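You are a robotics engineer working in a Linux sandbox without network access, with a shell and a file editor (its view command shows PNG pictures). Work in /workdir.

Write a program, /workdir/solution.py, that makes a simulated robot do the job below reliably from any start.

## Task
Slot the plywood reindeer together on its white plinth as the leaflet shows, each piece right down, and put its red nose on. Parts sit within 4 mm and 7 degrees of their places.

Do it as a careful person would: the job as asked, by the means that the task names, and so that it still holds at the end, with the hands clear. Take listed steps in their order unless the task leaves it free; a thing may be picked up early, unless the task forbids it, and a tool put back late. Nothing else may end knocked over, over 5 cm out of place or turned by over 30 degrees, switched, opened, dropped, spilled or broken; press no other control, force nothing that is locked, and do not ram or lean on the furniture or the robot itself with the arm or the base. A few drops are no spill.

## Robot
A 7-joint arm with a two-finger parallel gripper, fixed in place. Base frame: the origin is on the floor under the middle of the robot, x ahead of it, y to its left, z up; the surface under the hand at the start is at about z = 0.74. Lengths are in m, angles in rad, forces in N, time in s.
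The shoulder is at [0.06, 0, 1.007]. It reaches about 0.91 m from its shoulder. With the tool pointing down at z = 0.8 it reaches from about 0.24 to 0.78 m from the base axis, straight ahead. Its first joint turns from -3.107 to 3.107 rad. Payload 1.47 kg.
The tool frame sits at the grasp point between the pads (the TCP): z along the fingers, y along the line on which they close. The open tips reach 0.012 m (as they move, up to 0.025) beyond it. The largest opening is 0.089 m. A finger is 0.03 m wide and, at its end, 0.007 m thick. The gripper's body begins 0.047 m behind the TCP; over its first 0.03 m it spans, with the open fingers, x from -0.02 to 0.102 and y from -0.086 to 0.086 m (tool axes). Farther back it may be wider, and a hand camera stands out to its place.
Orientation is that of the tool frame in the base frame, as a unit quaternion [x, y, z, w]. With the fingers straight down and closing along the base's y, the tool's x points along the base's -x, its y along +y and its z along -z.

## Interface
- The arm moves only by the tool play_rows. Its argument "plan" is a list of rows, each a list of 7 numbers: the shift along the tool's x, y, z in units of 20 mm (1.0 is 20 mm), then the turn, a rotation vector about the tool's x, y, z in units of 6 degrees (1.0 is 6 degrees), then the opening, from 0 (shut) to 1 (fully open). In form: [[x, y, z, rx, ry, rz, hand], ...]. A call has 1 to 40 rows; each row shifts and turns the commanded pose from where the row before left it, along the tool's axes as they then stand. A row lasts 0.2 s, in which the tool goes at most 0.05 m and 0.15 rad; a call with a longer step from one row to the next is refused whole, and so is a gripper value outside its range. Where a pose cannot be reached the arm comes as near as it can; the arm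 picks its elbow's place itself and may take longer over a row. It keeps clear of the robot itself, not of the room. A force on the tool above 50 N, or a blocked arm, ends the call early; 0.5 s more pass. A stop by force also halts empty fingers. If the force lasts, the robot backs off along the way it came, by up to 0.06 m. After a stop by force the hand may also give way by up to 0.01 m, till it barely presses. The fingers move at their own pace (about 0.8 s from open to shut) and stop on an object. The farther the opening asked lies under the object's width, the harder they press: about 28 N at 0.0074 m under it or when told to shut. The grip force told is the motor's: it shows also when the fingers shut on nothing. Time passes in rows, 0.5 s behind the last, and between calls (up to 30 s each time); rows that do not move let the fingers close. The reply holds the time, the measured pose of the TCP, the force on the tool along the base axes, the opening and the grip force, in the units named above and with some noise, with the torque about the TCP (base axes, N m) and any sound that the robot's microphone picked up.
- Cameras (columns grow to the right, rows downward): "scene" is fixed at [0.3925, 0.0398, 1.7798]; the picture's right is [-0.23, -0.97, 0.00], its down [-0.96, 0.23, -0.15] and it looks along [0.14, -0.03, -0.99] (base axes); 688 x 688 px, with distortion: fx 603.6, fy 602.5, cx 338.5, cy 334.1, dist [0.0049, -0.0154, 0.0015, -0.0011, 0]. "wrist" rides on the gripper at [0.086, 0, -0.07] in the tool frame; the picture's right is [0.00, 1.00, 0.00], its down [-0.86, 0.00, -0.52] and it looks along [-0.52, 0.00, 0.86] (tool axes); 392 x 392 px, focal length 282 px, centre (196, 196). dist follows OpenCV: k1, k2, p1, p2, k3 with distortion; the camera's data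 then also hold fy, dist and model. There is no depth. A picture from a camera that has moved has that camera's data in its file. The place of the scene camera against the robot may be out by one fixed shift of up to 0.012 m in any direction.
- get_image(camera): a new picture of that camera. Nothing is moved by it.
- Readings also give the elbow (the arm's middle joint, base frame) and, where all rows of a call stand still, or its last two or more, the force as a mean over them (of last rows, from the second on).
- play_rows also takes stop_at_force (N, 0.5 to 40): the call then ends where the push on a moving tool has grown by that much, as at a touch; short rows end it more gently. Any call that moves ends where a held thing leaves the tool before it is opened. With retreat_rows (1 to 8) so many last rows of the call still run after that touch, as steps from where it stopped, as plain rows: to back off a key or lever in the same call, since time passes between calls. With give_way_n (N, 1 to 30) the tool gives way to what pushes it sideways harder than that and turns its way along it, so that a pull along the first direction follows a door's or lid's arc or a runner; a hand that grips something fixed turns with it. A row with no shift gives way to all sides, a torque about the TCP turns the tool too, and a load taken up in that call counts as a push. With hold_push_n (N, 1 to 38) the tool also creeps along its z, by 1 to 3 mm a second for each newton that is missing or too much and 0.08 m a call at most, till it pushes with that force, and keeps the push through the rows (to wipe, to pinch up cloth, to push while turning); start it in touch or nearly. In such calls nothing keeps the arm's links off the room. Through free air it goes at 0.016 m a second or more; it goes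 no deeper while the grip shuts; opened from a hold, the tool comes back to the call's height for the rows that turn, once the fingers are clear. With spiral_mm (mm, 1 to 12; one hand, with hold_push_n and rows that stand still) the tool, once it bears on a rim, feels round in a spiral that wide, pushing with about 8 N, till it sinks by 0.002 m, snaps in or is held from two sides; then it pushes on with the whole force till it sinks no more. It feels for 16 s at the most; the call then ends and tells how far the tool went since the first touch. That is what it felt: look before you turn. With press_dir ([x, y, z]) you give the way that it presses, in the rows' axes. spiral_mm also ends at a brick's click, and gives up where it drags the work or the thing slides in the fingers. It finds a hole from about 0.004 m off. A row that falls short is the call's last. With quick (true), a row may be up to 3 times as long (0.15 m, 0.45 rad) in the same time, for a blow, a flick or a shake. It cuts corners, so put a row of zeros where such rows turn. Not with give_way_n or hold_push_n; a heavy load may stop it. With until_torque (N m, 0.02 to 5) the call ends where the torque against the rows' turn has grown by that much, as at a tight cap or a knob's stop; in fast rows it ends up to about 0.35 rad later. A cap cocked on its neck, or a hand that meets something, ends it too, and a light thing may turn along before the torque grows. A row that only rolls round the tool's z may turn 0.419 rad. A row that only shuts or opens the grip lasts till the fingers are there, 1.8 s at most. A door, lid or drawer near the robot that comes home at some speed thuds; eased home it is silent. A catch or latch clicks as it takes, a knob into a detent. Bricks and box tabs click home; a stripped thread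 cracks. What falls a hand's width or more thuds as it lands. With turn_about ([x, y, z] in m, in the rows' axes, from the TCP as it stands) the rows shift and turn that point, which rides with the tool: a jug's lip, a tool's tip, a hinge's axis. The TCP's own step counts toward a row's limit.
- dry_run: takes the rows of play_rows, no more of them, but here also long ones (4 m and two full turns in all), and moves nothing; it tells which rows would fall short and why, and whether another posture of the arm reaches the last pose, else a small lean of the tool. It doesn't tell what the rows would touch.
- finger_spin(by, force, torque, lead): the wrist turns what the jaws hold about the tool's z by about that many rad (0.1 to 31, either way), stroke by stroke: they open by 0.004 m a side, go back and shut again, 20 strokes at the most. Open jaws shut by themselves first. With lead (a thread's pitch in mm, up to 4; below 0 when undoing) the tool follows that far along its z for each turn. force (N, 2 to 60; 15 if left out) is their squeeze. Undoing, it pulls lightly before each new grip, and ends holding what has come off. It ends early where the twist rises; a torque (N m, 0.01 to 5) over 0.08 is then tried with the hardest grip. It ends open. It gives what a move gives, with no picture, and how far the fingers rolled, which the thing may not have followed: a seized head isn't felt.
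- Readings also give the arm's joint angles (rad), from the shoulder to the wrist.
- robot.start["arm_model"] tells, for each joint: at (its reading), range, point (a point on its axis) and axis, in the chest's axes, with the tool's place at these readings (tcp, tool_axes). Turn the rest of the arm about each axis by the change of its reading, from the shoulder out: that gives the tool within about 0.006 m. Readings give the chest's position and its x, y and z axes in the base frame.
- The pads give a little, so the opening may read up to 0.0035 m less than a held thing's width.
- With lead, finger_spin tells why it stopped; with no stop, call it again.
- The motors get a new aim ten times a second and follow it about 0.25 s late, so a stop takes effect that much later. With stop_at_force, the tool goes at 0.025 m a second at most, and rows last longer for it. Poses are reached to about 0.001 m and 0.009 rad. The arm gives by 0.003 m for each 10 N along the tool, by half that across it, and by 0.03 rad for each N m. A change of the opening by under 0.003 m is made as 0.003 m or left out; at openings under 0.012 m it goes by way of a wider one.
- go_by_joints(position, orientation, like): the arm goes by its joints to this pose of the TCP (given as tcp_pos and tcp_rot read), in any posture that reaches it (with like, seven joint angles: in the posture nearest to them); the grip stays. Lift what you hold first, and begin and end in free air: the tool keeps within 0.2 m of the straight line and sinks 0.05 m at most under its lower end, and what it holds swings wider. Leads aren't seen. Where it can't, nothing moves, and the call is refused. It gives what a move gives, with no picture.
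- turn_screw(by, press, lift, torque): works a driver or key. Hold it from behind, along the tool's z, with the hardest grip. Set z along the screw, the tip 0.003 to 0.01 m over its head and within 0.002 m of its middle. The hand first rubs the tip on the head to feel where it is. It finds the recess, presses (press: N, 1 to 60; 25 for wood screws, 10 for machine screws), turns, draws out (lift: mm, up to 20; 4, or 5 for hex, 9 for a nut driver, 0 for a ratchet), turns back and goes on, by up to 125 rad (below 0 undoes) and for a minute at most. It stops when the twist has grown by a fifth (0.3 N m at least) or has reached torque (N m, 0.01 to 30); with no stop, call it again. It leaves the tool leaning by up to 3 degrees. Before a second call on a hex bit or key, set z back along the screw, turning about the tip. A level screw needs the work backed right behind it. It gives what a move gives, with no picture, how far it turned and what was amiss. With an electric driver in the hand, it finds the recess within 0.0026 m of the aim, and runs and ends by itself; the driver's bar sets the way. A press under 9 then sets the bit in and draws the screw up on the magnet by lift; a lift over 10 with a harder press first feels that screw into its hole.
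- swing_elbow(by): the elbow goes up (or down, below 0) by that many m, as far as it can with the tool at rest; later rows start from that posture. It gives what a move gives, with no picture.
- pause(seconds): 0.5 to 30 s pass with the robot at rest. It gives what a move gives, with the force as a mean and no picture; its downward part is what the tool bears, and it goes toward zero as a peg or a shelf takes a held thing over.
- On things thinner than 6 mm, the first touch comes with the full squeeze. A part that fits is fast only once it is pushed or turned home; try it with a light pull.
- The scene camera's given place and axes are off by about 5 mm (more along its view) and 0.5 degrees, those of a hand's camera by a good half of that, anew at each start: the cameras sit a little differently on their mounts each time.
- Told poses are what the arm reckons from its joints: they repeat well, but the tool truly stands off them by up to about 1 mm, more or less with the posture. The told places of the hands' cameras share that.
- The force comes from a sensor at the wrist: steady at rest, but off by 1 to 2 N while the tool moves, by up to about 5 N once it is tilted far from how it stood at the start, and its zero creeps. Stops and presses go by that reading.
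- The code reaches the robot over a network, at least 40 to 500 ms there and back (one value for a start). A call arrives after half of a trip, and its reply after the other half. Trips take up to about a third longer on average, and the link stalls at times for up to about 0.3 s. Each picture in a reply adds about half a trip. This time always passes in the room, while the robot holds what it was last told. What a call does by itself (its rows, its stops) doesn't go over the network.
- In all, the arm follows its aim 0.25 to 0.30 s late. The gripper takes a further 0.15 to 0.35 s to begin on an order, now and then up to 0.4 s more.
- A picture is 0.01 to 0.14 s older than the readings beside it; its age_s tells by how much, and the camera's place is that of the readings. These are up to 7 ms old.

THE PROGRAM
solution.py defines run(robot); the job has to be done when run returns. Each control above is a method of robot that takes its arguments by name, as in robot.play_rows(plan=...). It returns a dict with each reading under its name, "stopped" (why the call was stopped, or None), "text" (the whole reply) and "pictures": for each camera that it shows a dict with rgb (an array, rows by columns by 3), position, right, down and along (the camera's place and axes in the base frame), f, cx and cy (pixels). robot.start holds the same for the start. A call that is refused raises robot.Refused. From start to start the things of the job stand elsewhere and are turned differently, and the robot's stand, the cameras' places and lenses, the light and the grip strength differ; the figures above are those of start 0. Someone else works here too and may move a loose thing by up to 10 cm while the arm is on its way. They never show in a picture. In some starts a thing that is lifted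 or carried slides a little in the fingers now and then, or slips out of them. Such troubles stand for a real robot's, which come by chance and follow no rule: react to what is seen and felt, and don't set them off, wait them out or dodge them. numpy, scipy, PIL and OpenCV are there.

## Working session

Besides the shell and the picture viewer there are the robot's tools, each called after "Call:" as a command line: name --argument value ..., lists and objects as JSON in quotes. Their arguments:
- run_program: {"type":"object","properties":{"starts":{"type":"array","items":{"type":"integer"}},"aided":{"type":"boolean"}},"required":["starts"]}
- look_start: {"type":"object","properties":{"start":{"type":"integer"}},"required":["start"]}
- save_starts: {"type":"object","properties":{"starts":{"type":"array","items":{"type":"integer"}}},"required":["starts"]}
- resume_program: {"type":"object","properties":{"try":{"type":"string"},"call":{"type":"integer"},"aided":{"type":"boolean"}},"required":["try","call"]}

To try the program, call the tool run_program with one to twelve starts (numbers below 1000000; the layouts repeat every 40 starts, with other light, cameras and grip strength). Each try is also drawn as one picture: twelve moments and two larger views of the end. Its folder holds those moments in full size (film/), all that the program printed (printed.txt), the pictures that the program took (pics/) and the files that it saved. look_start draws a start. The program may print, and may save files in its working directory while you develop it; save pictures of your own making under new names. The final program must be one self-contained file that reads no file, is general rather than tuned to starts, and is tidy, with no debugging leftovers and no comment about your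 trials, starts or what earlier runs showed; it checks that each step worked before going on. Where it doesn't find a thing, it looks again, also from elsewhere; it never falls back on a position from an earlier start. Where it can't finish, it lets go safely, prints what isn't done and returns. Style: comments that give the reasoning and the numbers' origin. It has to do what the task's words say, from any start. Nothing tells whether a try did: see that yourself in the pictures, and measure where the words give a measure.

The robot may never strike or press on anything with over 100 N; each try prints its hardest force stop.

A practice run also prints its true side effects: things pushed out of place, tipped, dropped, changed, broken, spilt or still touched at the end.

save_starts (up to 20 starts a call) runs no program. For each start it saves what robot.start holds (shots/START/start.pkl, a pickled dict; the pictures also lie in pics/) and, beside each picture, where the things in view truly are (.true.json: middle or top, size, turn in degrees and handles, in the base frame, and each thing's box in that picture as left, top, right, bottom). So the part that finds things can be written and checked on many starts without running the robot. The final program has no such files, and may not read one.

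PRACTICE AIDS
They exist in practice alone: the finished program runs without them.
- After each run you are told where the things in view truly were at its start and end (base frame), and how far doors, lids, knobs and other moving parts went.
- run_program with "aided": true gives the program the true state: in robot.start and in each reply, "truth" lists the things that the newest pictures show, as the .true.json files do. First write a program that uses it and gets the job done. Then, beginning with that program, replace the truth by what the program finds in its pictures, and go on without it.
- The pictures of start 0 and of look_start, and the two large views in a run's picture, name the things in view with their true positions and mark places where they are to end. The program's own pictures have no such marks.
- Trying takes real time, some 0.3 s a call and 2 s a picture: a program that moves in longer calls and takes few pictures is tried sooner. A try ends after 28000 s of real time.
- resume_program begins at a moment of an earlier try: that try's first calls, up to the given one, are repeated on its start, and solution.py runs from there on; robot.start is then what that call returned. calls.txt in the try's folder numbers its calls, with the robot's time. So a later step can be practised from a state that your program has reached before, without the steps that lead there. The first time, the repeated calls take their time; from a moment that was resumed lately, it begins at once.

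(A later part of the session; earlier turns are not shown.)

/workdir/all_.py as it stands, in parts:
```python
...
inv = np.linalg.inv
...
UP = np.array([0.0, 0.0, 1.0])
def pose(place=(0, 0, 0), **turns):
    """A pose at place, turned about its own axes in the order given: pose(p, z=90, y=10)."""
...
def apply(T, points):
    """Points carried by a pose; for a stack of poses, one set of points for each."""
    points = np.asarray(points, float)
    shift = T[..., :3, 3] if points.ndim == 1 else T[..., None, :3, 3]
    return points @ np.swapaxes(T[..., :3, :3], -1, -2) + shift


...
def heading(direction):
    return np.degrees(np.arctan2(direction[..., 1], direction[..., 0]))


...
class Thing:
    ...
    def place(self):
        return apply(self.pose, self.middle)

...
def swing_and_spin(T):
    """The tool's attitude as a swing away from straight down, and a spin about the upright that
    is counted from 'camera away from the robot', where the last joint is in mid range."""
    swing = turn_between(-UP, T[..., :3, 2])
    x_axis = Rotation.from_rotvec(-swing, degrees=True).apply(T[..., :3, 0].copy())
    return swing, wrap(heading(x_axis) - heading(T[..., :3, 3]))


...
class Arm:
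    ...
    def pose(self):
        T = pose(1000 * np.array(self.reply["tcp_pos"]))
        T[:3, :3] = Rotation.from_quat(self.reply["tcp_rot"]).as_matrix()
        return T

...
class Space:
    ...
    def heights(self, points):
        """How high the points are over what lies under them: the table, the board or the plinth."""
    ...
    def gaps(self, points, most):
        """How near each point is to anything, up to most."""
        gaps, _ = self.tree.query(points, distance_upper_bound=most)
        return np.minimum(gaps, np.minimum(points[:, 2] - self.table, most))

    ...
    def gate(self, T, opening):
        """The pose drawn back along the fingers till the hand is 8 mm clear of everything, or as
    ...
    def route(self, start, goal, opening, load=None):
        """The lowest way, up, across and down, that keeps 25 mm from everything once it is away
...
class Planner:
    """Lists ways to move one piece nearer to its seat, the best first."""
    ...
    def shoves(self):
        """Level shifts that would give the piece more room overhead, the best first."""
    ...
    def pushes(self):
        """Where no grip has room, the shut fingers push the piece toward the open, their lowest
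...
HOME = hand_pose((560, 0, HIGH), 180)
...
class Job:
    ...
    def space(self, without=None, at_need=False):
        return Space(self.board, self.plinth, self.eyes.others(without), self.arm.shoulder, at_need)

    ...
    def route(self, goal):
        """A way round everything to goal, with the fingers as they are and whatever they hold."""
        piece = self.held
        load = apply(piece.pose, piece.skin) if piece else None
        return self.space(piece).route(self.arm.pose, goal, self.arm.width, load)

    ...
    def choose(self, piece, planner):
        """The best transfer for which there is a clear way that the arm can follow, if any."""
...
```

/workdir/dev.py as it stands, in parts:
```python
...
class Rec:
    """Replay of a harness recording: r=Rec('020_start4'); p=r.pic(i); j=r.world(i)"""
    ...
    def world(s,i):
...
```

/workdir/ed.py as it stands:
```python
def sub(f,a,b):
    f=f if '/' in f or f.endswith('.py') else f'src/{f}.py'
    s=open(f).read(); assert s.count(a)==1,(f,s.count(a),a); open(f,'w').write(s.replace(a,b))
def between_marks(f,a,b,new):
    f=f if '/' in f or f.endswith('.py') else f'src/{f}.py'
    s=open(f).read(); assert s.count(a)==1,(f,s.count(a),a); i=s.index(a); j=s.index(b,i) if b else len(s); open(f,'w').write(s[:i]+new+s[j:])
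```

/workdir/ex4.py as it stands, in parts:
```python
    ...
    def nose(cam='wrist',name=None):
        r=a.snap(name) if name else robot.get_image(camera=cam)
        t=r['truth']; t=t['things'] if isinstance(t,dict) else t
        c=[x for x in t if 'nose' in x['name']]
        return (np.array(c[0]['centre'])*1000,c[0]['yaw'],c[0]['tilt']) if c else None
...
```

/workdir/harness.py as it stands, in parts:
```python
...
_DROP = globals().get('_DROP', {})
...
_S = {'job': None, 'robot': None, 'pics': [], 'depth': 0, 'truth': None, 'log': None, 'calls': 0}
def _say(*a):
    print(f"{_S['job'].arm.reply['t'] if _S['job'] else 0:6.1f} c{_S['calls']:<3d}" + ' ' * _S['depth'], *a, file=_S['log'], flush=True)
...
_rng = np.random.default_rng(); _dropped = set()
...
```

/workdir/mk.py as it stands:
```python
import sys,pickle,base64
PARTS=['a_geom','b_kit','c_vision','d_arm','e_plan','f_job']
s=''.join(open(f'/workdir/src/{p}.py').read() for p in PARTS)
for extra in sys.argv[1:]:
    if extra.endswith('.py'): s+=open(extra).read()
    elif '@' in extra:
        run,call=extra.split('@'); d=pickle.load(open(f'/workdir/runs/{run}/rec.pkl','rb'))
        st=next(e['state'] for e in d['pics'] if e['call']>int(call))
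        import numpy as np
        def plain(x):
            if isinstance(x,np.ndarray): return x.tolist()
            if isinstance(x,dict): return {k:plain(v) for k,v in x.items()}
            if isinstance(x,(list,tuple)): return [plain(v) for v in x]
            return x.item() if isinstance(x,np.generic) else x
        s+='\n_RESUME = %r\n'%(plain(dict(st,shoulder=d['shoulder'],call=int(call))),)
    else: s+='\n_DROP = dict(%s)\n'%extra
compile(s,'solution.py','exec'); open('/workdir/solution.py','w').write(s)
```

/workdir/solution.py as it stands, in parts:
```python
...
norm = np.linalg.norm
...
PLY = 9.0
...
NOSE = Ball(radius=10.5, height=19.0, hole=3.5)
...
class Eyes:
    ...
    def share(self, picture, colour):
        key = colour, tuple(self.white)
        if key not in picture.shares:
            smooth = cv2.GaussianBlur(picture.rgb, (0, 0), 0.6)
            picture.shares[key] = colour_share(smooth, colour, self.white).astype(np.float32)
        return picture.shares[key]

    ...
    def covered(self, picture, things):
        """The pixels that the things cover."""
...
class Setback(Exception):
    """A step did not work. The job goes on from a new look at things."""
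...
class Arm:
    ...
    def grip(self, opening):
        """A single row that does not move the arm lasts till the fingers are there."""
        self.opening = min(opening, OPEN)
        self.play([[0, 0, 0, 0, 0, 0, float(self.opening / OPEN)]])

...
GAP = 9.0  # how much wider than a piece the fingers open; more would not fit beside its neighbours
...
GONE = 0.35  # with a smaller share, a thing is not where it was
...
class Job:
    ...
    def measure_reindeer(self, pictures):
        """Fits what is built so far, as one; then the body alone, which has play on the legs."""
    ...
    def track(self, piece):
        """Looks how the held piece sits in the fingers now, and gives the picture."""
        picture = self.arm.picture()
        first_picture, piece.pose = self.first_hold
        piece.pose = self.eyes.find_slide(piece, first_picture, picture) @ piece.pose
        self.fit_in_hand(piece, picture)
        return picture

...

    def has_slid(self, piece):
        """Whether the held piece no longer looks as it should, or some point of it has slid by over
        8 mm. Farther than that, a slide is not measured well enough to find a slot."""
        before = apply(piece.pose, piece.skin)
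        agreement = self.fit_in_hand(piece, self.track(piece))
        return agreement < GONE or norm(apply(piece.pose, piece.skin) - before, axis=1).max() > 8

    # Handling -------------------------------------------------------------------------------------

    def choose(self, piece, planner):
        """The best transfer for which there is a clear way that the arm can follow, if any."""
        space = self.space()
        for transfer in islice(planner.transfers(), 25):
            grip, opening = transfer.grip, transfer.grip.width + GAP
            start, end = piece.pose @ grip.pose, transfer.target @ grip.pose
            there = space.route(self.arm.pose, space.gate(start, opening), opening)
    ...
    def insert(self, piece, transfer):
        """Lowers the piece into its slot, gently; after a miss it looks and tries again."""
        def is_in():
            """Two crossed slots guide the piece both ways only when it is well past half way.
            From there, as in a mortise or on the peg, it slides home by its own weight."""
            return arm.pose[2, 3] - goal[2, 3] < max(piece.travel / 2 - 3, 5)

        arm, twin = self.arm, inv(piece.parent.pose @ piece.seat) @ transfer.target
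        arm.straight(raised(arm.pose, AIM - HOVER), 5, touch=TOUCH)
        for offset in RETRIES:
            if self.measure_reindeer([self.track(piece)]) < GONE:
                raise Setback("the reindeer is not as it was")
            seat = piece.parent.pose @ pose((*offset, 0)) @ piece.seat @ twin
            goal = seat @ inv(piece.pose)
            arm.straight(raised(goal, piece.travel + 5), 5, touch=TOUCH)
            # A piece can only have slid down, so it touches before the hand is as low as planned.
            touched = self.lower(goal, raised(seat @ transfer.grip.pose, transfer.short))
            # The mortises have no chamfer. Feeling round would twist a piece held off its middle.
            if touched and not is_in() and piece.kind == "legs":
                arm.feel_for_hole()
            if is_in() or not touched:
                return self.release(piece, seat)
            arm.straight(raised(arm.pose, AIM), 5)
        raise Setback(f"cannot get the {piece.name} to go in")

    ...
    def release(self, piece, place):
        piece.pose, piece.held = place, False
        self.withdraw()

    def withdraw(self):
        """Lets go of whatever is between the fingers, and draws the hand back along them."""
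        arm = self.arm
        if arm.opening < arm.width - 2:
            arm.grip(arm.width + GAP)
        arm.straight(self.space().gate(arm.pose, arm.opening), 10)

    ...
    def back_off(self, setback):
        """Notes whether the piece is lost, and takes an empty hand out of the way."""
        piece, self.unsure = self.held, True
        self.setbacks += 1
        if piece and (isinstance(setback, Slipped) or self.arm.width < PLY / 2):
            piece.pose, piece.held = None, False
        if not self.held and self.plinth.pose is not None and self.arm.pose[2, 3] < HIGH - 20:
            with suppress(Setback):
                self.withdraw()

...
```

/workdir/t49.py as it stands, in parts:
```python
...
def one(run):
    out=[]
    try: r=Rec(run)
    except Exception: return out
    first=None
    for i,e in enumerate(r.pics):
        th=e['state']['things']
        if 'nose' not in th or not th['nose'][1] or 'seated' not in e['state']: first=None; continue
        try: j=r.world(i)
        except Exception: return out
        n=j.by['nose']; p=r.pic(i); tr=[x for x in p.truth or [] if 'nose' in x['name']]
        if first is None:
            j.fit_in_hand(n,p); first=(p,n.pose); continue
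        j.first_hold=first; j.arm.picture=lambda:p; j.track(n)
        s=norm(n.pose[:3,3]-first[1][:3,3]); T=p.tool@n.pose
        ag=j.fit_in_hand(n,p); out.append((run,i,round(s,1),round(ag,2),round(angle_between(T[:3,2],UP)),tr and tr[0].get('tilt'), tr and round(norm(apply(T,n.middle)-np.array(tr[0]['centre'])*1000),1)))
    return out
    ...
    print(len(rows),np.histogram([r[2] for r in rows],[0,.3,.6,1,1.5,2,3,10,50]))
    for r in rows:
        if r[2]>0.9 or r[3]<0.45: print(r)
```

```bash
cd /workdir && sed -e 's/ag=j.fit_in_hand(n,p);/red=lambda q: j.eyes.share(q,"red")[j.eyes.covered(q,[n])>0].mean(); ag=red(p);/; s/r\[3\]<0.45/r[3]<0.3/' t49.py > t53.py && sed -i 's/^    for r in rows:/    print(np.histogram([r[3] for r in rows],np.arange(0,1.05,.1)))\n    for r in rows:/' t53.py && OMP_NUM_THREADS=1 timeout 570 python3 t53.py "029*" "03*" "04*"
```

```text
309 (array([291,   7,   0,   0,   1,   2,   8,   0]), array([ 0. ,  0.3,  0.6,  1. ,  1.5,  2. ,  3. , 10. , 50. ]))
(array([ 3,  3,  5, 36, 57, 64, 65, 12, 39, 25]), array([0. , 0.1, 0.2, 0.3, 0.4, 0.5, 0.6, 0.7, 0.8, 0.9, 1. ]))
('030_start6', 302, np.float64(0.0), np.float32(0.16), 102, 153, np.float64(1.8))
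('030_start6', 316, np.float64(0.0), np.float32(0.15), 21, 16, np.float64(0.8))
('030_start6', 354, np.float64(1.5), np.float32(0.92), 102, 49, np.float64(2.2))
('032_start23', 58, np.float64(0.0), np.float32(0.29), 0, 1, np.float64(1.4))
('037_start34', 165, np.float64(2.5), np.float32(0.48), 89, 86, np.float64(0.6))
('038_start20', 29, np.float64(0.0), np.float32(0.0), 5, 61, np.float64(34.4))
('040_start140', 77, np.float64(0.2), np.float32(0.28), 0, 1, np.float64(0.9))
('041_start140', 143, np.float64(0.2), np.float32(0.28), 0, 1, np.float64(0.7))
('041_start140', 163, np.float64(0.1), np.float32(0.27), 0, 0, np.float64(0.6))
('041_start140', 164, np.float64(0.0), np.float32(0.0), 0, 1, np.float64(39.3))
('041_start140', 181, np.float64(0.1), np.float32(0.09), 142, 141, np.float64(1.9))
('041_start140', 193, np.float64(0.2), np.float32(0.16), 123, 124, np.float64(0.8))
('041_start140', 218, np.float64(0.0), np.float32(0.26), 0, 1, np.float64(2.0))
('041_start140', 237, np.float64(3.0), np.float32(0.58), 0, 32, np.float64(0.7))
('041_start140', 238, np.float64(3.0), np.float32(0.56), 0, 32, np.float64(0.9))
('041_start140', 239, np.float64(3.0), np.float32(0.56), 0, 32, np.float64(1.3))
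('041_start140', 240, np.float64(2.5), np.float32(0.5), 0, 32, np.float64(0.8))
('041_start148', 240, np.float64(7.0), np.float32(0.62), 0, 63, np.float64(2.3))
('041_start148', 241, np.float64(8.0), np.float32(0.65), 0, 52, np.float64(1.4))
('041_start148', 242, np.float64(8.4), np.float32(0.62), 0, 52, np.float64(1.2))
('041_start148', 243, np.float64(8.0), np.float32(0.63), 0, 52, np.float64(1.5))
('041_start148', 244, np.float64(7.6), np.float32(0.61), 0, 47, np.float64(1.5))
```

```bash
cd /workdir && python3 - <<'EOF'
from ed import sub
sub('f_job','''    # Handling ----''','''    def nose_has_slid(self, picture):
        """As the nose slides down it turns, by about 10 degrees a millimetre. It can also ride up
        between the pads; where it should be, a quarter of the pixels or more are plainly red."""
        there = self.eyes.covered(picture, [self.nose]) > 0
        fall = norm((self.nose.pose - self.first_hold[1])[:3, 3])
        return fall > 1.5 or self.eyes.share(picture, "red")[there].mean() < 0.1

    # Handling ----''')
sub('f_job','''            if self.measure_reindeer([self.track(piece)]) < GONE:
                raise Setback("the reindeer is not as it was")
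''','''            picture = self.track(piece)
            if not piece.flat and self.nose_has_slid(picture):
                raise Setback("the nose has slid in the fingers")
            if self.measure_reindeer([picture]) < GONE:
                raise Setback("the reindeer is not as it was")
''')
sub('f_job','''        piece.pose, piece.held = place, False
        self.withdraw()
''','''        piece.pose, piece.held = place, False
        if not piece.flat:  # it may be caught behind the pads, with the fingers shut
            self.arm.grip(2 * NOSE.radius + GAP)
        self.withdraw()
''')
sub('f_job','''        if piece and (isinstance(setback, Slipped) or self.arm.width < PLY / 2):
''','''        if piece and (isinstance(setback, Slipped) or (piece.flat and self.arm.width < PLY / 2)):
''')
EOF
cat >> harness.py <<'EOF'
_nose_slid = Job.nose_has_slid
def _nose_slid2(self, picture):
    out = _nose_slid(self, picture)
    if out: _say('NOSE HAS SLID')
    if _rng.random() < _DROP.get('fakenose', 0) and not _S.get('faked'): _S['faked'] = 1; _say('FAKE NOSE SLIDE'); return True
    return out
Job.nose_has_slid = _nose_slid2
EOF
python3 mk.py && python3 lint.py; awk 'length>100' solution.py; python3 mk.py 041_start140@968 harness.py
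```

```text
missing attr Piece middle 418
```

Call:
resume_program --try "041_start140" --call 968 --aided true

```text
start 140: the program ran to its end; ended at 2146 s after 218 calls; force stops 0; side effects: none; picture: runs/042_start140/film.png
truly, at the start (base frame, m): pair of reindeer legs middle [0.617, 0.385, 0.8], turned -90.0 degrees; pair of reindeer legs middle [0.617, 0.325, 0.8], turned -90.0 degrees; reindeer body middle [0.747, 0.312, 0.812], turned -90.0 degrees; reindeer saddle middle [0.617, -0.195, 0.772], turned -90.0 degrees; reindeer ears middle [0.617, -0.26, 0.764], turned -90.0 degrees; reindeer antlers middle [0.617, -0.13, 0.794], turned -90.0 degrees; reindeer nose middle [0.737, -0.165, 0.766], turned -90.0 degrees
truly, at the end (base frame, m): pair of reindeer legs middle [0.632, 0.105, 0.814], turned -90.0 degrees; pair of reindeer legs middle [0.632, 0.015, 0.814], turned -90.0 degrees; reindeer body middle [0.632, 0.037, 0.884], turned -90.0 degrees; reindeer saddle middle [0.632, 0.068, 0.865], turned -90.0 degrees; reindeer ears middle [0.632, 0.001, 0.94], turned -90.0 degrees; reindeer antlers middle [0.632, -0.024, 0.967], turned -90.0 degrees; reindeer nose middle [0.632, -0.062, 0.934], turned 15.0 degrees; reindeer plinth middle [0.632, 0.06, 0.762], turned -90.0 degrees
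The reindeer is finished.
```

```bash
cd /workdir && grep -v "fit \|guarded\|grip(\|look_at" runs/042_start140/log.txt | cut -c1-190 | head -70; python3 mk.py "fakenose=1,fakemiss=0.1,all=0.12" harness.py
```

```text
1760.2 c968 look_round()
1796.8 c992  survey() -> [#0 #1 #2 #3 #4 #5]  
1796.8 c992 locate(nose)
1808.5 c998 locate -> None  nose: [632.7 -58.4 940.5] yaw-135.1 tilt0.1 err[ 0.7 -0.4  1.5] T:yaw115.0 tilt33
1808.5 c998 is_seated(nose) -> False  
1830.6 c1016 find_axis(nose, [#8 #9 #10 #11 #12 #13]) -> None  nose: [632.8 -59.4 939.5] yaw10.1 tilt87.9 err[ 0.8 -1.4  0.5] T:yaw115.0 tilt33
1849.0 c1026 take -> True  
1849.0 c1027 track(nose) -> #16  slid[0.  0.1 0. ] [-0.  0. -0.] nose*: [632.1 -59.4 963.6] yaw10.0 tilt87.8 err[ 0.1 -1.4  0.6] T:yaw115.0 tilt33
1860.3 c1031  track(nose) -> #17  slid[-2.6  0.2  1.5] [ 0.  0. -0.] nose*: [453.8 -90.  788. ] yaw138.8 tilt7.7 err[ 0.8  1.  -1. ] T:yaw36.0 tilt114
1865.8 c1033  release(nose, [452.  -90.4 738.8] spin97 lean172)
1869.7 c1035 locate(nose)
1881.1 c1042 locate -> None  nose: [453.2 -97.6 751.7] yaw138.9 tilt7.7 err[1.2 0.4 2.7] T:yaw48.0 tilt146
1881.1 c1042 is_seated(nose) -> False  
1912.9 c1060 find_axis(nose, [#20 #21 #22 #23 #24 #25]) -> None  nose: [452.6 -97.8 749.9] yaw-114.5 tilt146.7 err[0.6 0.2 0.9] T:yaw48.0 tilt146
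1935.8 c1070 take -> True  
1935.8 c1071 track(nose) -> #28  slid[0.1 0.  0.1] [ 0. -0. -0.] nose*: [451.7 -97.7 773.9] yaw-114.4 tilt146.8 err[-0.3 -0.7 -0.1] T:yaw35.0 tilt147
1943.9 c1074  track(nose) -> #29  slid[0.1 0.  0.1] [ 0. -0. -0.] nose*: [ 451.8 -239.   791.9] yaw-140.5 tilt90.4 err[-0.2 -0.   1.9] T:yaw-134.0 tilt89
1949.5 c1076  release(nose, [ 459.5 -245.3  751.3] spin167 lean90)
1953.3 c1078 locate(nose)
1963.1 c1085 locate -> None  nose: [ 452.8 -239.   750. ] yaw-140.5 tilt90.4 err[-0.2  0.   0. ] T:yaw-134.0 tilt88
1963.1 c1085 is_seated(nose) -> False  
1992.7 c1103 find_axis(nose, [#32 #33 #34 #35 #36 #37]) -> None  nose: [ 452.7 -239.   750.1] yaw41.5 tilt86.2 err[-0.3 -0.   0.1] T:yaw-134.0 tilt88
2019.6 c1114 take -> True  
2019.6 c1115 track(nose) -> #40  slid[-0.1  0.1 -0.1] [-0. -0.  0.] nose*: [ 453.2 -239.   775.1] yaw41.3 tilt86.3 err[ 0.2 -0.   1.1] T:yaw-134.0 tilt88
2025.7 c1118  track(nose) -> #41  slid[-0.2  0.1 -0.2] [-0. -0.  0.] nose*: [ 453.5 -239.2  791.8] yaw-83.0 tilt29.7 err[ 0.5 -0.2 -0.2] T:yaw71.0 tilt34
2031.1 c1120  release(nose, [ 452.4 -244.9  743.2] spin87 lean150)
2034.8 c1122 locate(nose)
2046.2 c1129 locate -> None  nose: [ 453.2 -245.4  750.1] yaw-83.5 tilt30.1 err[1.2 0.6 1.1] T:yaw71.0 tilt0
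2046.2 c1129 is_seated(nose) -> False  
2073.3 c1147 find_axis(nose, [#44 #45 #46 #47 #48 #49]) -> None  nose: [ 453.  -246.   750.3] yaw0.0 tilt0.0 err[1.  0.  1.3] T:yaw71.0 tilt0
2085.2 c1152  raise_elbow(80.38) -> None  
2094.4 c1158 take -> True  
2094.4 c1159 track(nose) -> #52  slid[0. 0. 0.] [-0. -0.  0.] nose*: [ 451.7 -246.8  775.2] yaw-0.1 tilt0.2 err[0.7 0.2 1.2] T:yaw72.0 tilt0
2103.6 c1163  track(nose) -> #53  slid[0.1 0.  0. ] [-0. -0.  0.] nose*: [632.4 -60.  955.2] yaw-59.5 tilt0.3 err[0.4 1.  1.2] T:yaw12.0 tilt0
2108.1 c1165  release(nose, [632.4 -62.2 926.1] spin-90 lean180)
2111.7 c1167 locate(nose)
2120.4 c1174 locate -> None  nose: [632.4 -61.6 934.9] yaw-60.0 tilt0.1 err[0.4 0.4 0.9] T:yaw15.0 tilt0
2120.4 c1174 is_seated(nose) -> True  
2120.4 c1174 inspect()
2138.4 c1183  is_seated(front legs) -> True  
2138.4 c1183  is_seated(hind legs) -> True  
2138.4 c1183  is_seated(body) -> True  
2138.4 c1183  is_seated(saddle) -> True  
2138.4 c1183  is_seated(ears) -> True  
2138.4 c1183  is_seated(antlers) -> True  
2138.4 c1183  is_seated(nose) -> True  
2138.4 c1183 inspect -> True (1.6s) 
2138.4 c1183 finish()
2146.1 c1186 END cpu 20
```

Call:
run_program --starts '[3,11,20,26,32,37]' --aided true

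```text
start 3: the program ran to its end; ended at 1034 s after 615 calls; force stops 0; side effects: none; picture: runs/043_start3/film.png
truly, at the start (base frame, m): pair of reindeer legs middle [0.617, 0.385, 0.8], turned -90.0 degrees; pair of reindeer legs middle [0.617, 0.325, 0.8], turned -90.0 degrees; reindeer body middle [0.747, 0.312, 0.812], turned -90.0 degrees; reindeer saddle middle [0.617, -0.195, 0.772], turned -90.0 degrees; reindeer ears middle [0.617, -0.26, 0.764], turned -90.0 degrees; reindeer antlers middle [0.617, -0.13, 0.794], turned -90.0 degrees; reindeer nose middle [0.737, -0.165, 0.766], turned -90.0 degrees; reindeer plinth middle [0.632, 0.06, 0.762], turned -90.0 degrees
truly, at the end (base frame, m): pair of reindeer legs middle [0.632, 0.105, 0.814], turned -90.0 degrees; pair of reindeer legs middle [0.632, 0.015, 0.814], turned -90.0 degrees; reindeer body middle [0.632, 0.037, 0.884], turned -90.0 degrees; reindeer saddle middle [0.632, 0.067, 0.865], turned -90.0 degrees; reindeer ears middle [0.632, 0.0, 0.94], turned -90.0 degrees; reindeer antlers middle [0.633, -0.024, 0.967], turned -89.0 degrees; reindeer nose middle [0.633, -0.063, 0.934], turned -157.0 degrees; reindeer plinth middle [0.632, 0.06, 0.762], turned -90.0 degrees
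Setback: forced drop of front legs at 0.61
Setback: the piece slipped out of the fingers
Setback: the piece slipped out of the fingers
Setback: the piece slipped out of the fingers
Setback: the nose has slid in the fingers
The reindeer is finished.

start 11: the program ran to its end; ended at 656 s after 380 calls; force stops 0; side effects: none; picture: runs/043_start11/film.png
truly, at the start (base frame, m): pair of reindeer legs middle [0.567, 0.235, 0.8], turned -90.0 degrees; pair of reindeer legs middle [0.567, 0.175, 0.8], turned -90.0 degrees; reindeer body middle [0.697, 0.162, 0.812], turned -90.0 degrees; reindeer saddle middle [0.567, -0.345, 0.772], turned -90.0 degrees; reindeer ears middle [0.567, -0.41, 0.764], turned -90.0 degrees; reindeer antlers middle [0.567, -0.28, 0.794], turned -90.0 degrees; reindeer nose middle [0.687, -0.315, 0.766], turned -90.0 degrees; reindeer plinth middle [0.582, -0.09, 0.762], turned -90.0 degrees; reindeer work board middle [0.637, -0.09, 0.752], turned -90.0 degrees
truly, at the end (base frame, m): pair of reindeer legs middle [0.582, -0.045, 0.814], turned -90.0 degrees; pair of reindeer legs middle [0.582, -0.135, 0.814], turned -90.0 degrees; reindeer body middle [0.582, -0.113, 0.884], turned -90.0 degrees; reindeer antlers middle [0.582, -0.174, 0.967], turned -90.0 degrees; reindeer plinth middle [0.582, -0.09, 0.762], turned -90.0 degrees
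Setback: forced drop of ears at 0.50
Setback: the nose has slid in the fingers
The reindeer is finished.

start 20: the program ran to its end; ended at 977 s after 475 calls; force stops 0; side effects: none; picture: runs/043_start20/film.png
truly, at the start (base frame, m): pair of reindeer legs middle [0.617, 0.385, 0.8], turned -90.0 degrees; pair of reindeer legs middle [0.617, 0.325, 0.8], turned -90.0 degrees; reindeer body middle [0.747, 0.312, 0.812], turned -90.0 degrees; reindeer saddle middle [0.617, -0.195, 0.772], turned -90.0 degrees; reindeer ears middle [0.617, -0.26, 0.764], turned -90.0 degrees; reindeer antlers middle [0.617, -0.13, 0.794], turned -90.0 degrees; reindeer nose middle [0.737, -0.165, 0.766], turned -90.0 degrees
truly, at the end (base frame, m): pair of reindeer legs middle [0.631, 0.104, 0.814], turned -89.0 degrees; pair of reindeer legs middle [0.632, 0.014, 0.814], turned -89.0 degrees; reindeer body middle [0.632, 0.037, 0.884], turned -89.0 degrees; reindeer saddle middle [0.632, 0.067, 0.865], turned -89.0 degrees; reindeer antlers middle [0.617, -0.13, 0.794], turned -90.0 degrees; reindeer nose middle [0.737, -0.165, 0.766], turned -90.0 degrees; reindeer plinth middle [0.632, 0.059, 0.762], turned -89.0 degrees
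Setback: fake miss saddle
Setback: the piece slipped out of the fingers
Setback: there is no room to take the ears
Setback: there is no room to take the ears
Setback: there is no room to take the ears
Setback: there is no room to take the ears
Setback: there is no room to take the ears
Setback: there is no room to take the ears
Setback: there is no room to take the ears
Not done. Not in place: ears, antlers, nose

start 26: the program ran to its end; ended at 1579 s after 967 calls; force stops 0; side effects: none; picture: runs/043_start26/film.png
truly, at the start (base frame, m): pair of reindeer legs middle [0.617, 0.385, 0.8], turned -90.0 degrees; pair of reindeer legs middle [0.617, 0.325, 0.8], turned -90.0 degrees; reindeer body middle [0.747, 0.312, 0.812], turned -90.0 degrees; reindeer saddle middle [0.617, -0.195, 0.772], turned -90.0 degrees; reindeer ears middle [0.617, -0.26, 0.764], turned -90.0 degrees; reindeer antlers middle [0.617, -0.13, 0.794], turned -90.0 degrees; reindeer nose middle [0.737, -0.165, 0.766], turned -90.0 degrees; reindeer plinth middle [0.632, 0.06, 0.762], turned -90.0 degrees; reindeer work board middle [0.687, 0.06, 0.752], turned -90.0 degrees
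truly, at the end (base frame, m): pair of reindeer legs middle [0.632, 0.105, 0.814], turned -90.0 degrees; pair of reindeer legs middle [0.632, 0.015, 0.814], turned -90.0 degrees; reindeer body middle [0.632, 0.037, 0.884], turned -90.0 degrees; reindeer saddle middle [0.632, 0.068, 0.865], turned -90.0 degrees; reindeer ears middle [0.632, 0.0, 0.94], turned -91.0 degrees; reindeer antlers middle [0.632, -0.025, 0.967], turned -91.0 degrees; reindeer nose middle [0.631, -0.063, 0.934], turned -8.0 degrees; reindeer plinth middle [0.632, 0.06, 0.762], turned -90.0 degrees
Setback: forced drop of front legs at 0.31
Setback: fake miss body
Setback: forced drop of ears at 0.00
Setback: the piece slipped out of the fingers
Setback: fake miss antlers
Setback: fake miss nose
Setback: the piece slipped out of the fingers
Setback: cannot find the nose
Setback: the piece slipped out of the fingers
Setback: the nose has slid in the fingers
Setback: fake miss nose
The reindeer is finished.

start 32: the program ran to its end; ended at 706 s after 434 calls; force stops 0; side effects: none; picture: runs/043_start32/film.png
truly, at the start (base frame, m): pair of reindeer legs middle [0.567, 0.335, 0.8], turned -90.0 degrees; pair of reindeer legs middle [0.567, 0.275, 0.8], turned -90.0 degrees; reindeer body middle [0.697, 0.262, 0.812], turned -90.0 degrees; reindeer saddle middle [0.567, -0.245, 0.772], turned -90.0 degrees; reindeer ears middle [0.567, -0.31, 0.764], turned -90.0 degrees; reindeer antlers middle [0.567, -0.18, 0.794], turned -90.0 degrees; reindeer nose middle [0.687, -0.215, 0.766], turned -90.0 degrees; reindeer plinth middle [0.582, 0.01, 0.762], turned -90.0 degrees
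truly, at the end (base frame, m): pair of reindeer legs middle [0.582, 0.055, 0.814], turned -90.0 degrees; pair of reindeer legs middle [0.582, -0.035, 0.814], turned -90.0 degrees; reindeer body middle [0.582, -0.012, 0.884], turned -90.0 degrees; reindeer saddle middle [0.582, 0.019, 0.865], turned -90.0 degrees; reindeer ears middle [0.582, -0.05, 0.94], turned -90.0 degrees; reindeer antlers middle [0.582, -0.074, 0.967], turned 90.0 degrees; reindeer nose middle [0.582, -0.113, 0.934], turned -157.0 degrees; reindeer plinth middle [0.582, 0.01, 0.762], turned -90.0 degrees; reindeer work board middle [0.637, 0.01, 0.752], turned -90.0 degrees
Setback: fake miss body
Setback: forced drop of antlers at 0.30
Setback: the nose has slid in the fingers
The reindeer is finished.

start 37: the program ran to its end; ended at 1345 s after 639 calls; force stops 0; side effects: none; picture: runs/043_start37/film.png
truly, at the start (base frame, m): pair of reindeer legs middle [0.567, 0.335, 0.8], turned -90.0 degrees; pair of reindeer legs middle [0.567, 0.275, 0.8], turned -90.0 degrees; reindeer body middle [0.697, 0.262, 0.812], turned -90.0 degrees; reindeer saddle middle [0.567, -0.245, 0.772], turned -90.0 degrees; reindeer ears middle [0.567, -0.31, 0.764], turned -90.0 degrees; reindeer antlers middle [0.567, -0.18, 0.794], turned -90.0 degrees; reindeer nose middle [0.687, -0.215, 0.766], turned -90.0 degrees; reindeer plinth middle [0.582, 0.01, 0.762], turned -90.0 degrees; reindeer work board middle [0.637, 0.01, 0.752], turned -90.0 degrees
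truly, at the end (base frame, m): pair of reindeer legs middle [0.582, -0.035, 0.814], turned -90.0 degrees; pair of reindeer legs middle [0.582, 0.054, 0.814], turned -90.0 degrees; reindeer body middle [0.582, -0.013, 0.884], turned -90.0 degrees; reindeer antlers middle [0.583, -0.075, 0.967], turned -89.0 degrees; reindeer nose middle [0.583, -0.113, 0.934], turned -65.0 degrees; reindeer plinth middle [0.582, 0.01, 0.762], turned -90.0 degrees; reindeer work board middle [0.637, 0.01, 0.752], turned -90.0 degrees
Setback: fake miss hind legs
Setback: the piece slipped out of the fingers
Setback: the piece slipped out of the fingers
Setback: the piece slipped out of the fingers
Setback: the nose has slid in the fingers
The reindeer is finished.
```

```bash
cd /workdir && for r in 3 26 37 20; do echo "== $r"; grep -v "fit \|guarded\|grip([0-9]\|look_at\|is_seated\|survey" runs/043_start$r/log.txt | grep -B6 -A1 "left the tool" | cut -c1-215; done; tail -40 runs/043_start20/log.txt | cut -c1-200
```

```text
== 3
 113.8 c68  locate(front legs)
 127.8 c74  locate -> None  front legs: [553.3 104.6 767.6] yaw-45.7 tilt105.2 err[ 0.3 -0.4  0.6] T:yaw-11.0 tilt105
 127.8 c75  choose(front legs) -> <REST grip(w17 c62 tip[-25.3   4.5  47.1] z[ 1. -9.  5.]) to [459.2  26.6 770.9] spin57 lean30> (3.4s) 
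 127.8 c75  take(front legs, grip(w17 c62 tip[-25.3   4.5  47.1] z[ 1. -9.  5.]), [ 0.  0. 25.])
 149.1 c84  take -> True  
 149.1 c85  track(front legs) -> #21  slid[ 0.1  0.  -0. ] [0.3 0.1 0. ] front legs*: [554.  104.6 791.9] yaw-46.3 tilt105.3 err[ 0.   0.6 -0.1] T:yaw-11.0 tilt105
 158.2 c88  !stopped stopped in row 7: the held thing left the tool; the commanded pose is now the measured one [ 0.3  0.  -0.4]
 161.8 c89  look_round()
--
 193.0 c113 locate(front legs)
 205.8 c119 locate -> None  front legs: [448.6  59.  745.5] yaw135.3 tilt90.2 err[-0.4  0.   1.5] T:yaw-156.0 tilt90
 205.8 c120 choose(front legs) -> <SEAT grip(w59 c52 tip[-0.   0.9 74.9] z[ -0. -10.  -3.]) to [630.4  36.  843.1] spin-93 lean75>  
 205.8 c120 take(front legs, grip(w59 c52 tip[-0.   0.9 74.9] z[ -0. -10.  -3.]), [ 0.  0. 25.])
 221.7 c129 take -> True  
 221.7 c130 track(front legs) -> #32  slid[ 0.1 -0.1 -0. ] [-0.1  0.1 -0. ] front legs*: [448.8  59.2 770.3] yaw135.5 tilt89.3 err[0.8 0.2 1.3] T:yaw92.0 tilt90
 221.7 c132 !stopped stopped in row 5: the held thing left the tool; the commanded pose is now the measured one [ 0.7  0.  -0.3]
 227.1 c134 look_round()
--
 369.6 c222 locate(body)
 384.1 c229 locate -> None  body: [746.6 312.2 813.5] yaw-89.9 tilt0.1 err[-0.4  0.2  1.5] T:yaw-90.0 tilt0
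 384.1 c230 choose(body) -> <SEAT grip(w9 c12 tip[55.   0.  77.3] z[-5.  0. -9.]) to [631.6  -7.4 919.8] spin91 lean30>  
 384.1 c230 take(body, grip(w9 c12 tip[55.   0.  77.3] z[-5.  0. -9.]), [ 0.  0. 25.])
 400.9 c239 take -> True  
 400.9 c240 track(body) -> #59  slid[-0.1  0.  -0. ] [ 0.  -0.1 -0. ] body*: [747.  312.  838.6] yaw-89.6 tilt0.2 err[-0.  -1.   1.6] T:yaw-90.0 tilt0
 400.9 c242 !stopped stopped in row 13: the held thing left the tool; the commanded pose is now the measured on [ 0.6 -0.3 -0.6]
 400.9 c242 !sound ['heard: thud']
== 26
 517.4 c317 locate(ears)
 530.8 c323 locate -> None  ears: [ 617.4 -259.1  764.9] yaw-0.1 tilt0.9 err[0.4 0.9 0.9] T:yaw-90.0 tilt0
 530.8 c324 choose(ears) -> <SEAT grip(w9 c0 tip[-23.    0.   11.5] z[ -0.   0. -10.]) to [607.6  -0.3 961.6] spin-0 lean0>  
 530.8 c324 take(ears, grip(w9 c0 tip[-23.    0.   11.5] z[ -0.   0. -10.]), [ 0.  0. 25.])
 544.2 c333 take -> True  
 544.2 c334 track(ears) -> #82  slid[ 0.1 -0.1  0.5] [0.  0.1 0.1] ears*: [ 618.1 -259.6  789.9] yaw-0.3 tilt0.9 err[1.1 0.4 0.9] T:yaw-90.0 tilt1
 544.2 c336 !stopped stopped in row 10: the held thing left the tool; the commanded pose is now the measured on [-0.2 -0.3 -0.3]
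 544.2 c336 !sound ['heard: thud']
--
 921.9 c564 locate -> None  nose: [451.9 362.6 750.4] yaw30.2 tilt0.1 err[-1.1  0.6  1.4] T:yaw-33.0 tilt0
 952.6 c583 find_axis(nose, [#139 #140 #141 #142 #143 #144]) -> None  nose: [451.9 362.6 750.4] yaw0.0 tilt0.0 err[-1.1  0.6  1.4] T:yaw-33.0 tilt0
 952.6 c584 choose(nose) -> <SEAT grip(w21 c0 tip[ 0.  -0.   1.5] z[  0.  -0. -10.]) to [630.1 -62.  951.4] spin-85 lean0>  
 952.6 c584 take(nose, grip(w21 c0 tip[ 0.  -0.   1.5] z[  0.  -0. -10.]), [ 0.  0. 25.])
 969.7 c593 take -> True  
 969.7 c594 track(nose) -> #147  slid[-0.1 -0.  -0.1] [-0.  0. -0.] nose*: [452.3 361.9 774.6] yaw-0.1 tilt0.4 err[-0.7 -0.1  0.6] T:yaw-33.0 tilt0
 969.7 c596 !stopped stopped in row 5: the held thing left the tool; the commanded pose is now the measured one [ 0.  -0.5 -0.3]
 973.8 c597 look_round()
--
1042.8 c650 locate -> None  nose: [433.  477.7 752.2] yaw47.2 tilt0.0 err[-1.   0.7  3.2] T:yaw6.0 tilt146
1078.8 c669 find_axis(nose, [#162 #163 #164 #165 #166 #167]) -> None  nose: [433.4 477.3 750.4] yaw70.2 tilt144.7 err[-0.6  0.3  1.4] T:yaw6.0 tilt146
1088.2 c673 choose(nose) -> <REST grip(w21 c27 tip[ 3.4 -2.4 -1.9] z[ 7. -7. -1.]) to [459.5 368.7 770. ] spin6 lean0> (4.4s) 
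1088.2 c673 take(nose, grip(w21 c27 tip[ 3.4 -2.4 -1.9] z[ 7. -7. -1.]), [ 0.  0. 25.])
1108.7 c682 take -> True  
1108.7 c683 track(nose) -> #170  slid[-0.1  0.  -0.1] [-0. -0. -0.] nose*: [433.6 476.5 775.4] yaw70.2 tilt144.5 err[-0.4 -0.5 -0.6] T:yaw10.0 tilt148
1108.7 c685 !stopped stopped in row 13: the held thing left the tool; the commanded pose is now the measured on [-0.2  0.1  0.3]
1114.4 c686 look_round()
== 37
 368.9 c174 locate(saddle)
 385.4 c180 locate -> None  saddle: [ 567.3 -244.9  772.6] yaw0.8 tilt0.5 err[0.3 0.1 0.6] T:yaw-90.0 tilt0
 385.4 c181 choose(saddle) -> <SEAT grip(w9 c0 tip[-21.3   0.   14.2] z[  2.   0. -10.]) to [556.7  17.6 881. ] spin-1 lean10>  
 385.4 c181 take(saddle, grip(w9 c0 tip[-21.3   0.   14.2] z[  2.   0. -10.]), [ 0.  0. 25.])
 404.1 c190 take -> True  
 404.1 c191 track(saddle) -> #47  slid[-0.   0.1 -0. ] [-0.1 -0.   0. ] saddle*: [ 567.5 -245.   796.7] yaw0.3 tilt0.0 err[0.5 0.  0.7] T:yaw-90.0 tilt0
 404.1 c193 !stopped stopped in row 11: the held thing left the tool; the commanded pose is now the measured on [ 0.2 -0.2 -0.3]
 404.1 c193 !sound ['heard: thud']
--
 448.9 c218 locate(saddle)
 466.5 c224 locate -> None  saddle: [ 550.7 -245.3  772.4] yaw0.1 tilt0.2 err[-0.3 -0.3  0.4] T:yaw-90.0 tilt0
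 466.5 c225 choose(saddle) -> <SEAT grip(w9 c6 tip[21.3  0.  14.2] z[ -2.   0. -10.]) to [607.6  17.9 881.5] spin-1 lean10>  
 466.5 c225 take(saddle, grip(w9 c6 tip[21.3  0.  14.2] z[ -2.   0. -10.]), [ 0.  0. 25.])
 487.3 c234 take -> True  
 487.3 c235 track(saddle) -> #58  slid[-0.  -0.1 -0.1] [0.1 0.1 0.1] saddle*: [ 551.1 -245.3  796.9] yaw0.4 tilt0.3 err[ 0.1 -0.3  0.9] T:yaw-90.0 tilt0
 487.3 c237 !stopped stopped in row 7: the held thing left the tool; the commanded pose is now the measured one [ 0.2 -0.4 -0.4]
 487.3 c237 !sound ['heard: thud']
--
 607.6 c287 locate(saddle)
 619.0 c294 locate -> None  saddle: [ 402.5 -140.5  745.2] yaw-45.0 tilt90.1 err[ 0.5 -0.5  1.2] T:yaw-110.0 tilt90
 619.0 c295 choose(saddle) -> <SEAT grip(w57 c52 tip[-0.  10.   3.1] z[-0. -5. -9.]) to [581.9  38.3 864.6] spin87 lean30>  
 619.0 c295 take(saddle, grip(w57 c52 tip[-0.  10.   3.1] z[-0. -5. -9.]), [ 0.  0. 25.])
 640.1 c304 take -> True  
 640.1 c305 track(saddle) -> #75  slid[ 0.1  0.1 -0.2] [ 0.4  0.1 -0.1] saddle*: [ 401.6 -140.8  770.3] yaw-44.7 tilt91.4 err[-0.4 -0.8  1.3] T:yaw93.0 tilt90
 640.1 c307 !stopped stopped in row 17: the held thing left the tool; the commanded pose is now the measured on [ 0.3  0.5 -0.6]
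 640.1 c307 !sound ['heard: thud']
== 20
 502.4 c228 locate(ears)
 516.9 c234 locate -> None  ears: [ 617.  -260.1  766.1] yaw0.1 tilt2.1 err[ 0.  -0.1  2.1] T:yaw-90.0 tilt0
 516.9 c235 choose(ears) -> <SEAT grip(w9 c0 tip[-23.    0.   11.5] z[ -0.   0. -10.]) to [609.7  -1.  963.3] spin1 lean0>  
 516.9 c235 take(ears, grip(w9 c0 tip[-23.    0.   11.5] z[ -0.   0. -10.]), [ 0.  0. 25.])
 534.3 c244 take -> True  
 534.3 c245 track(ears) -> #60  slid[ 0.1 -0.1  0. ] [-0. -0. -0.] ears*: [ 616.9 -260.1  790.9] yaw0.6 tilt1.8 err[-0.1 -0.1  1.9] T:yaw-89.0 tilt1
 534.3 c247 !stopped stopped in row 4: the held thing left the tool; the commanded pose is now the measured one [ 0.3 -0.1 -0.2]
 539.7 c248 look_round()
 886.9 c432  fit front legs [#101 #102 #103 #104 #105 #106] 0.98 moved[-0.6  0.2 -1.   0.2  0.9  0.2]
 886.9 c432  fit hind legs [#101 #102 #103 #104 #105 #106] 0.99 moved[-0.  -0.7 -0.3  0.   0.7  0. ]
 886.9 c432  fit antlers [#101 #102 #103 #104 #105 #106] 0.80 moved[-1.7  0.8 -0.7  0.   0.3 -0.2]
 886.9 c432  fit saddle [#101 #102 #103 #104 #105 #106] 0.97 moved[-0.7  0.   0.2 -0.1  0.3 -0. ]
 886.9 c432  fit ears [#101 #102 #103 #104 #105 #106] 0.84 moved[-2.2 -0.6 -0.1  0.1 -0.5  0.5]
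 886.9 c432  fit nose [#101 #102 #103 #104 #105 #106] 0.95 moved[-0.2 -0.2 -0.2 -0.   0.   0. ]
 886.9 c432 locate(ears)
 900.8 c438  look_at(ears, 2) -> [#107 #108]  
 900.8 c438  fit ears [#107 #108] 0.85 moved[ 0.1  0.2 -0.2 -0.  -0.   0.1]
 900.8 c438 locate -> None  ears: [ 611.6 -229.4  755.6] yaw0.5 tilt90.5 err[-0.4  0.6  2.6] T:yaw177.0 tilt90
 900.8 c438 is_seated(ears) -> False  
 900.8 c438 choose(ears) -> None  
 900.8 c438 choose(ears) -> None  
 900.8 c438 push(ears, planner)
 905.0 c439  grip(0) -> None  0.0
 905.0 c439 push RAISED Setback('there is no room to take the ears')
 907.2 c440 look_round()
 916.0 c444   grip(88.80) -> None  88.7
 948.6 c464  survey() -> [#109 #110 #111 #112 #113 #114]  
 948.6 c464  fit plinth++++ [#109 #110 #111 #112 #113 #114] 0.86 moved[ 0.2  0.1 -0.   0.  -0.1  0. ]
 948.6 c464  fit body [#109 #110 #111 #112 #113 #114] 0.90 moved[-0.   0.1  0.  -0.   0.   0. ]
 948.6 c464  fit body [#109 #110 #111 #112 #113 #114] 0.89 moved[-0.   0.   0.1 -0.   0.  -0. ]
 948.6 c464  fit front legs [#109 #110 #111 #112 #113 #114] 0.96 moved[-0.6  0.3 -0.2  0.3  0.6  0.3]
 948.6 c464  fit hind legs [#109 #110 #111 #112 #113 #114] 0.97 moved[-0.2 -0.7 -0.2  0.   0.8  0. ]
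 948.6 c464  fit antlers [#109 #110 #111 #112 #113 #114] 0.84 moved[-1.5  0.9 -0.6  0.1  0.3 -0.3]
 948.6 c464  fit saddle [#109 #110 #111 #112 #113 #114] 0.99 moved[-0.3 -0.1 -0.6 -0.2 -0.2  0.2]
 948.6 c464  fit ears [#109 #110 #111 #112 #113 #114] 0.88 moved[-1.7 -0.3 -0.3  0.2 -0.3  0.3]
 948.6 c464  fit nose [#109 #110 #111 #112 #113 #114] 1.00 moved[ 0.  -0.1 -0.1 -0.   0.   0. ]
 948.6 c464 locate(ears)
 962.1 c470  look_at(ears, 2) -> [#115 #116]  
 962.1 c470  fit ears [#115 #116] 0.89 moved[-0.2 -0.3  0.1 -0.1 -0.1  0.2]
 962.1 c470 locate -> None  ears: [ 611.4 -229.8  755.7] yaw0.6 tilt90.6 err[-0.6  0.2  2.7] T:yaw177.0 tilt90
 962.1 c470 is_seated(ears) -> False  
 962.1 c470 choose(ears) -> None  
 962.1 c470 choose(ears) -> None  
 962.1 c470 push(ears, planner)
 966.4 c471  grip(0) -> None  0.0
 966.4 c471 push RAISED Setback('there is no room to take the ears')
 968.7 c472 finish()
 976.4 c475 END cpu 68
```

```bash
cd /workdir && cat last.py; python3 last.py 043_start20
```

```text
import cv2,glob,sys,numpy as np
rows=[]
for r in sys.argv[1:]:
    fs=sorted(glob.glob(f'runs/{r}/pics/*_wrist.png'),key=lambda f:int(f.split('/')[-1].split('_')[0]))[-3:]
    ims=[cv2.imread(f) for f in fs]
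    cv2.putText(ims[0],r,(5,20),0,0.6,(0,255,255),2)
    rows.append(np.vstack(ims))
cv2.imwrite('m.png',np.hstack(rows))
```

View /workdir/m.png

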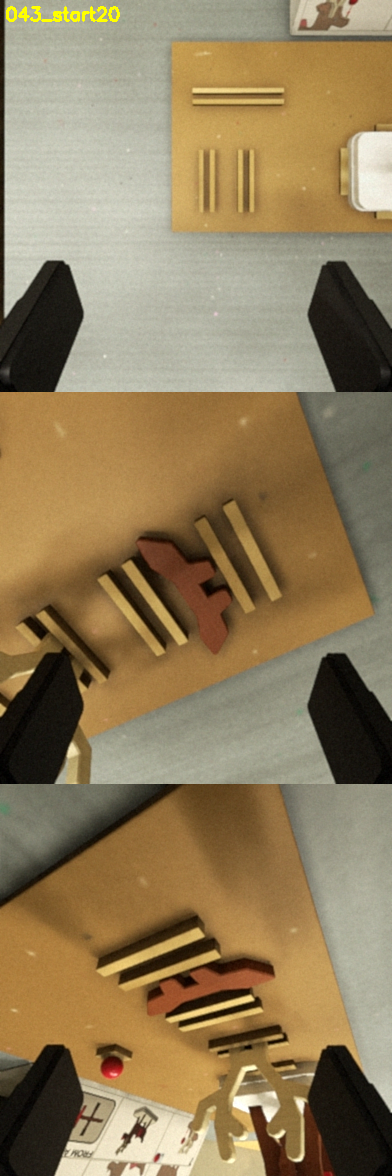

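```bash
cd /workdir && python3 - <<'EOF'
from ed import sub
sub('e_plan','''        """Level shifts that would give the piece more room overhead, the best first."""
        def room(shift):
            return sum(self.space.gaps(skin[::5] + shift + height * UP, height).mean()
                       for height in (15, 35, 70))

        skin = apply(self.piece.pose, self.piece.skin)
''','''        """Level shifts that would give the piece more room, the best first: beside it, where the
        open fingers need 25 mm, and overhead."""
        def room(shift):
            points = skin[::5] + shift
            beside = np.minimum(walls.query(points, distance_upper_bound=25)[0], 25).mean()
            return 2 * beside + sum(self.space.gaps(points + height * UP, height).mean()
                                    for height in (15, 35, 70))

        skin, cloud = apply(self.piece.pose, self.piece.skin), self.space.cloud
        walls = cKDTree(cloud[cloud[:, 2] > skin[:, 2].min() + PLY / 2])
''')
EOF
cat > t54.py <<'EOF'
from dev import *
r=Rec('043_start20'); j=r.world(117); p=j.by['ears']; print(p.place)
pl=Planner(p,j.space(p,True)); t0=time.time()
print(pl.shoves()[:8])
for s,e in islice(pl.pushes(),6): print(s[:3,3],(e-s)[:3,3],swing_and_spin(s),time.time()-t0)
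EOF
python3 t54.py
cat > t55.py <<'EOF'
# random flat landing places near the carry path: is there a transfer, or else a push that leads to one?
from dev import *
from multiprocessing import Pool
RUN=sys.argv[1]; N=int(sys.argv[2]); r=Rec(RUN)
def stage(name):
    return next(i for i,e in enumerate(r.pics) if e['state']['things'][name][1])-1
def one(a):
    name,seed=a; rng=np.random.default_rng(seed); j=r.world(stage(name)); p=j.by[name]; j.arm.__class__.pose=HOME
    home=p.place; sp=j.space(p); cloud=sp.cloud; top=j.board.pose[2,3]
    walls=cKDTree(cloud[cloud[:,2]>top+3])
    for _ in range(20000):
        f=rng.choice([0,rng.uniform(0,1)]); c=home*(1-f)+f*j.plinth.place+rng.normal(size=3)*35
        R=pose(z=rng.uniform(0,360),x=rng.choice([-90,90])) if p.flat else pose(z=rng.uniform(0,360),x=rng.choice([0,88,146]))
        c[2]=top+(PLY/2 if p.flat else 10.5 if R[2,2]<0.9 else 8.5)
        p.pose=pose(c)@R@pose(-p.middle); sk=apply(p.pose,p.skin)
        if abs(sp.heights(p.place[None])[0]-c[2]+top)<1 and walls.query(sk)[0].min()>2.0: break
    else: return name,'nosample',None,None
    first=p.pose
    for n in range(4):
        for need in (False,True):
            pl=Planner(p,j.space(p,need)); t=j.choose(p,pl)
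            if t: return name,f'ok{n}',first,None
        push=next((x for x in islice(pl.pushes(),10) if j.route(j.space().gate(x[0],0))),None)
        if push is None: return name,f'STUCK{n}',first,apply(inv(j.plinth.pose),p.place)
        p.pose=pose((push[1]-push[0])[:3,3]*[1,1,0])@p.pose
    return name,'ENDLESS',first,apply(inv(j.plinth.pose),p.place)
if __name__=='__main__':
    import collections
    names=sys.argv[3].split(','); res=[]
    with Pool(2) as P:
        for name in names:
            t0=time.time(); out=P.map(one,[(name,s) for s in range(N)],1); res+=out
            print(name,dict(collections.Counter(o[1] for o in out)),round(time.time()-t0),flush=True)
            for s,o in enumerate(out):
                if o[3] is not None: print('   ',s,o[1],o[3],round(heading(o[2][:3,0])),flush=True)
    pickle.dump(res,open(f't55_{RUN}.pkl','wb'))
EOF
OMP_NUM_THREADS=1 timeout 560 python3 t55.py 043_start32 30 ears,saddle,nose
```

```text
[ 611.49 -227.49  755.73]
[array([-60.,   0.,   0.]), array([-55.,   0.,   0.]), array([60.,  0.,  0.]), array([-50.,   0.,   0.]), array([55.,  0.,  0.]), array([-45.,   0.,   0.]), array([50.,  0.,  0.]), array([-40.,   0.,   0.])]
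[ 671.49 -227.49  777.21] [-63.   0.   0.] (array([ 0.,  0., -0.]), np.float64(-11.284311100262016)) 0.11982941627502441
[ 671.49 -227.49  777.21] [-63.   0.   0.] (array([ 0.,  0., -0.]), np.float64(18.715688899737984)) 0.14376592636108398
[ 671.49 -227.49  777.21] [-63.   0.   0.] (array([ 0.,  0., -0.]), np.float64(-41.284311100262045)) 0.16550827026367188
[ 668.49 -227.49  777.21] [-63.   0.   0.] (array([-0.,  0.,  0.]), np.float64(48.79379506926307)) 0.18834185600280762
[ 665.49 -227.49  777.21] [-63.   0.   0.] (array([ 0., -0.,  0.]), np.float64(-71.12746794853982)) 0.21055364608764648
[ 662.49 -227.49  777.21] [-63.   0.   0.] (array([ 0., -0.,  0.]), np.float64(-101.04809278171302)) 0.24401450157165527
ears {'ok0': 27, 'STUCK0': 1, 'ok1': 2} 41
    6 STUCK0 [147.65 -37.06 -22.13] -166
saddle {'STUCK0': 3, 'STUCK1': 1, 'ok0': 26} 147
    0 STUCK0 [144.4  -30.87 -21.96] 1
    1 STUCK1 [143.9   28.16 -22.06] -19
    14 STUCK0 [159.09  34.55 -22.12] -44
    22 STUCK0 [149.07  47.64 -22.11] 37
nose {'ok0': 29, 'ok1': 1} 49
```

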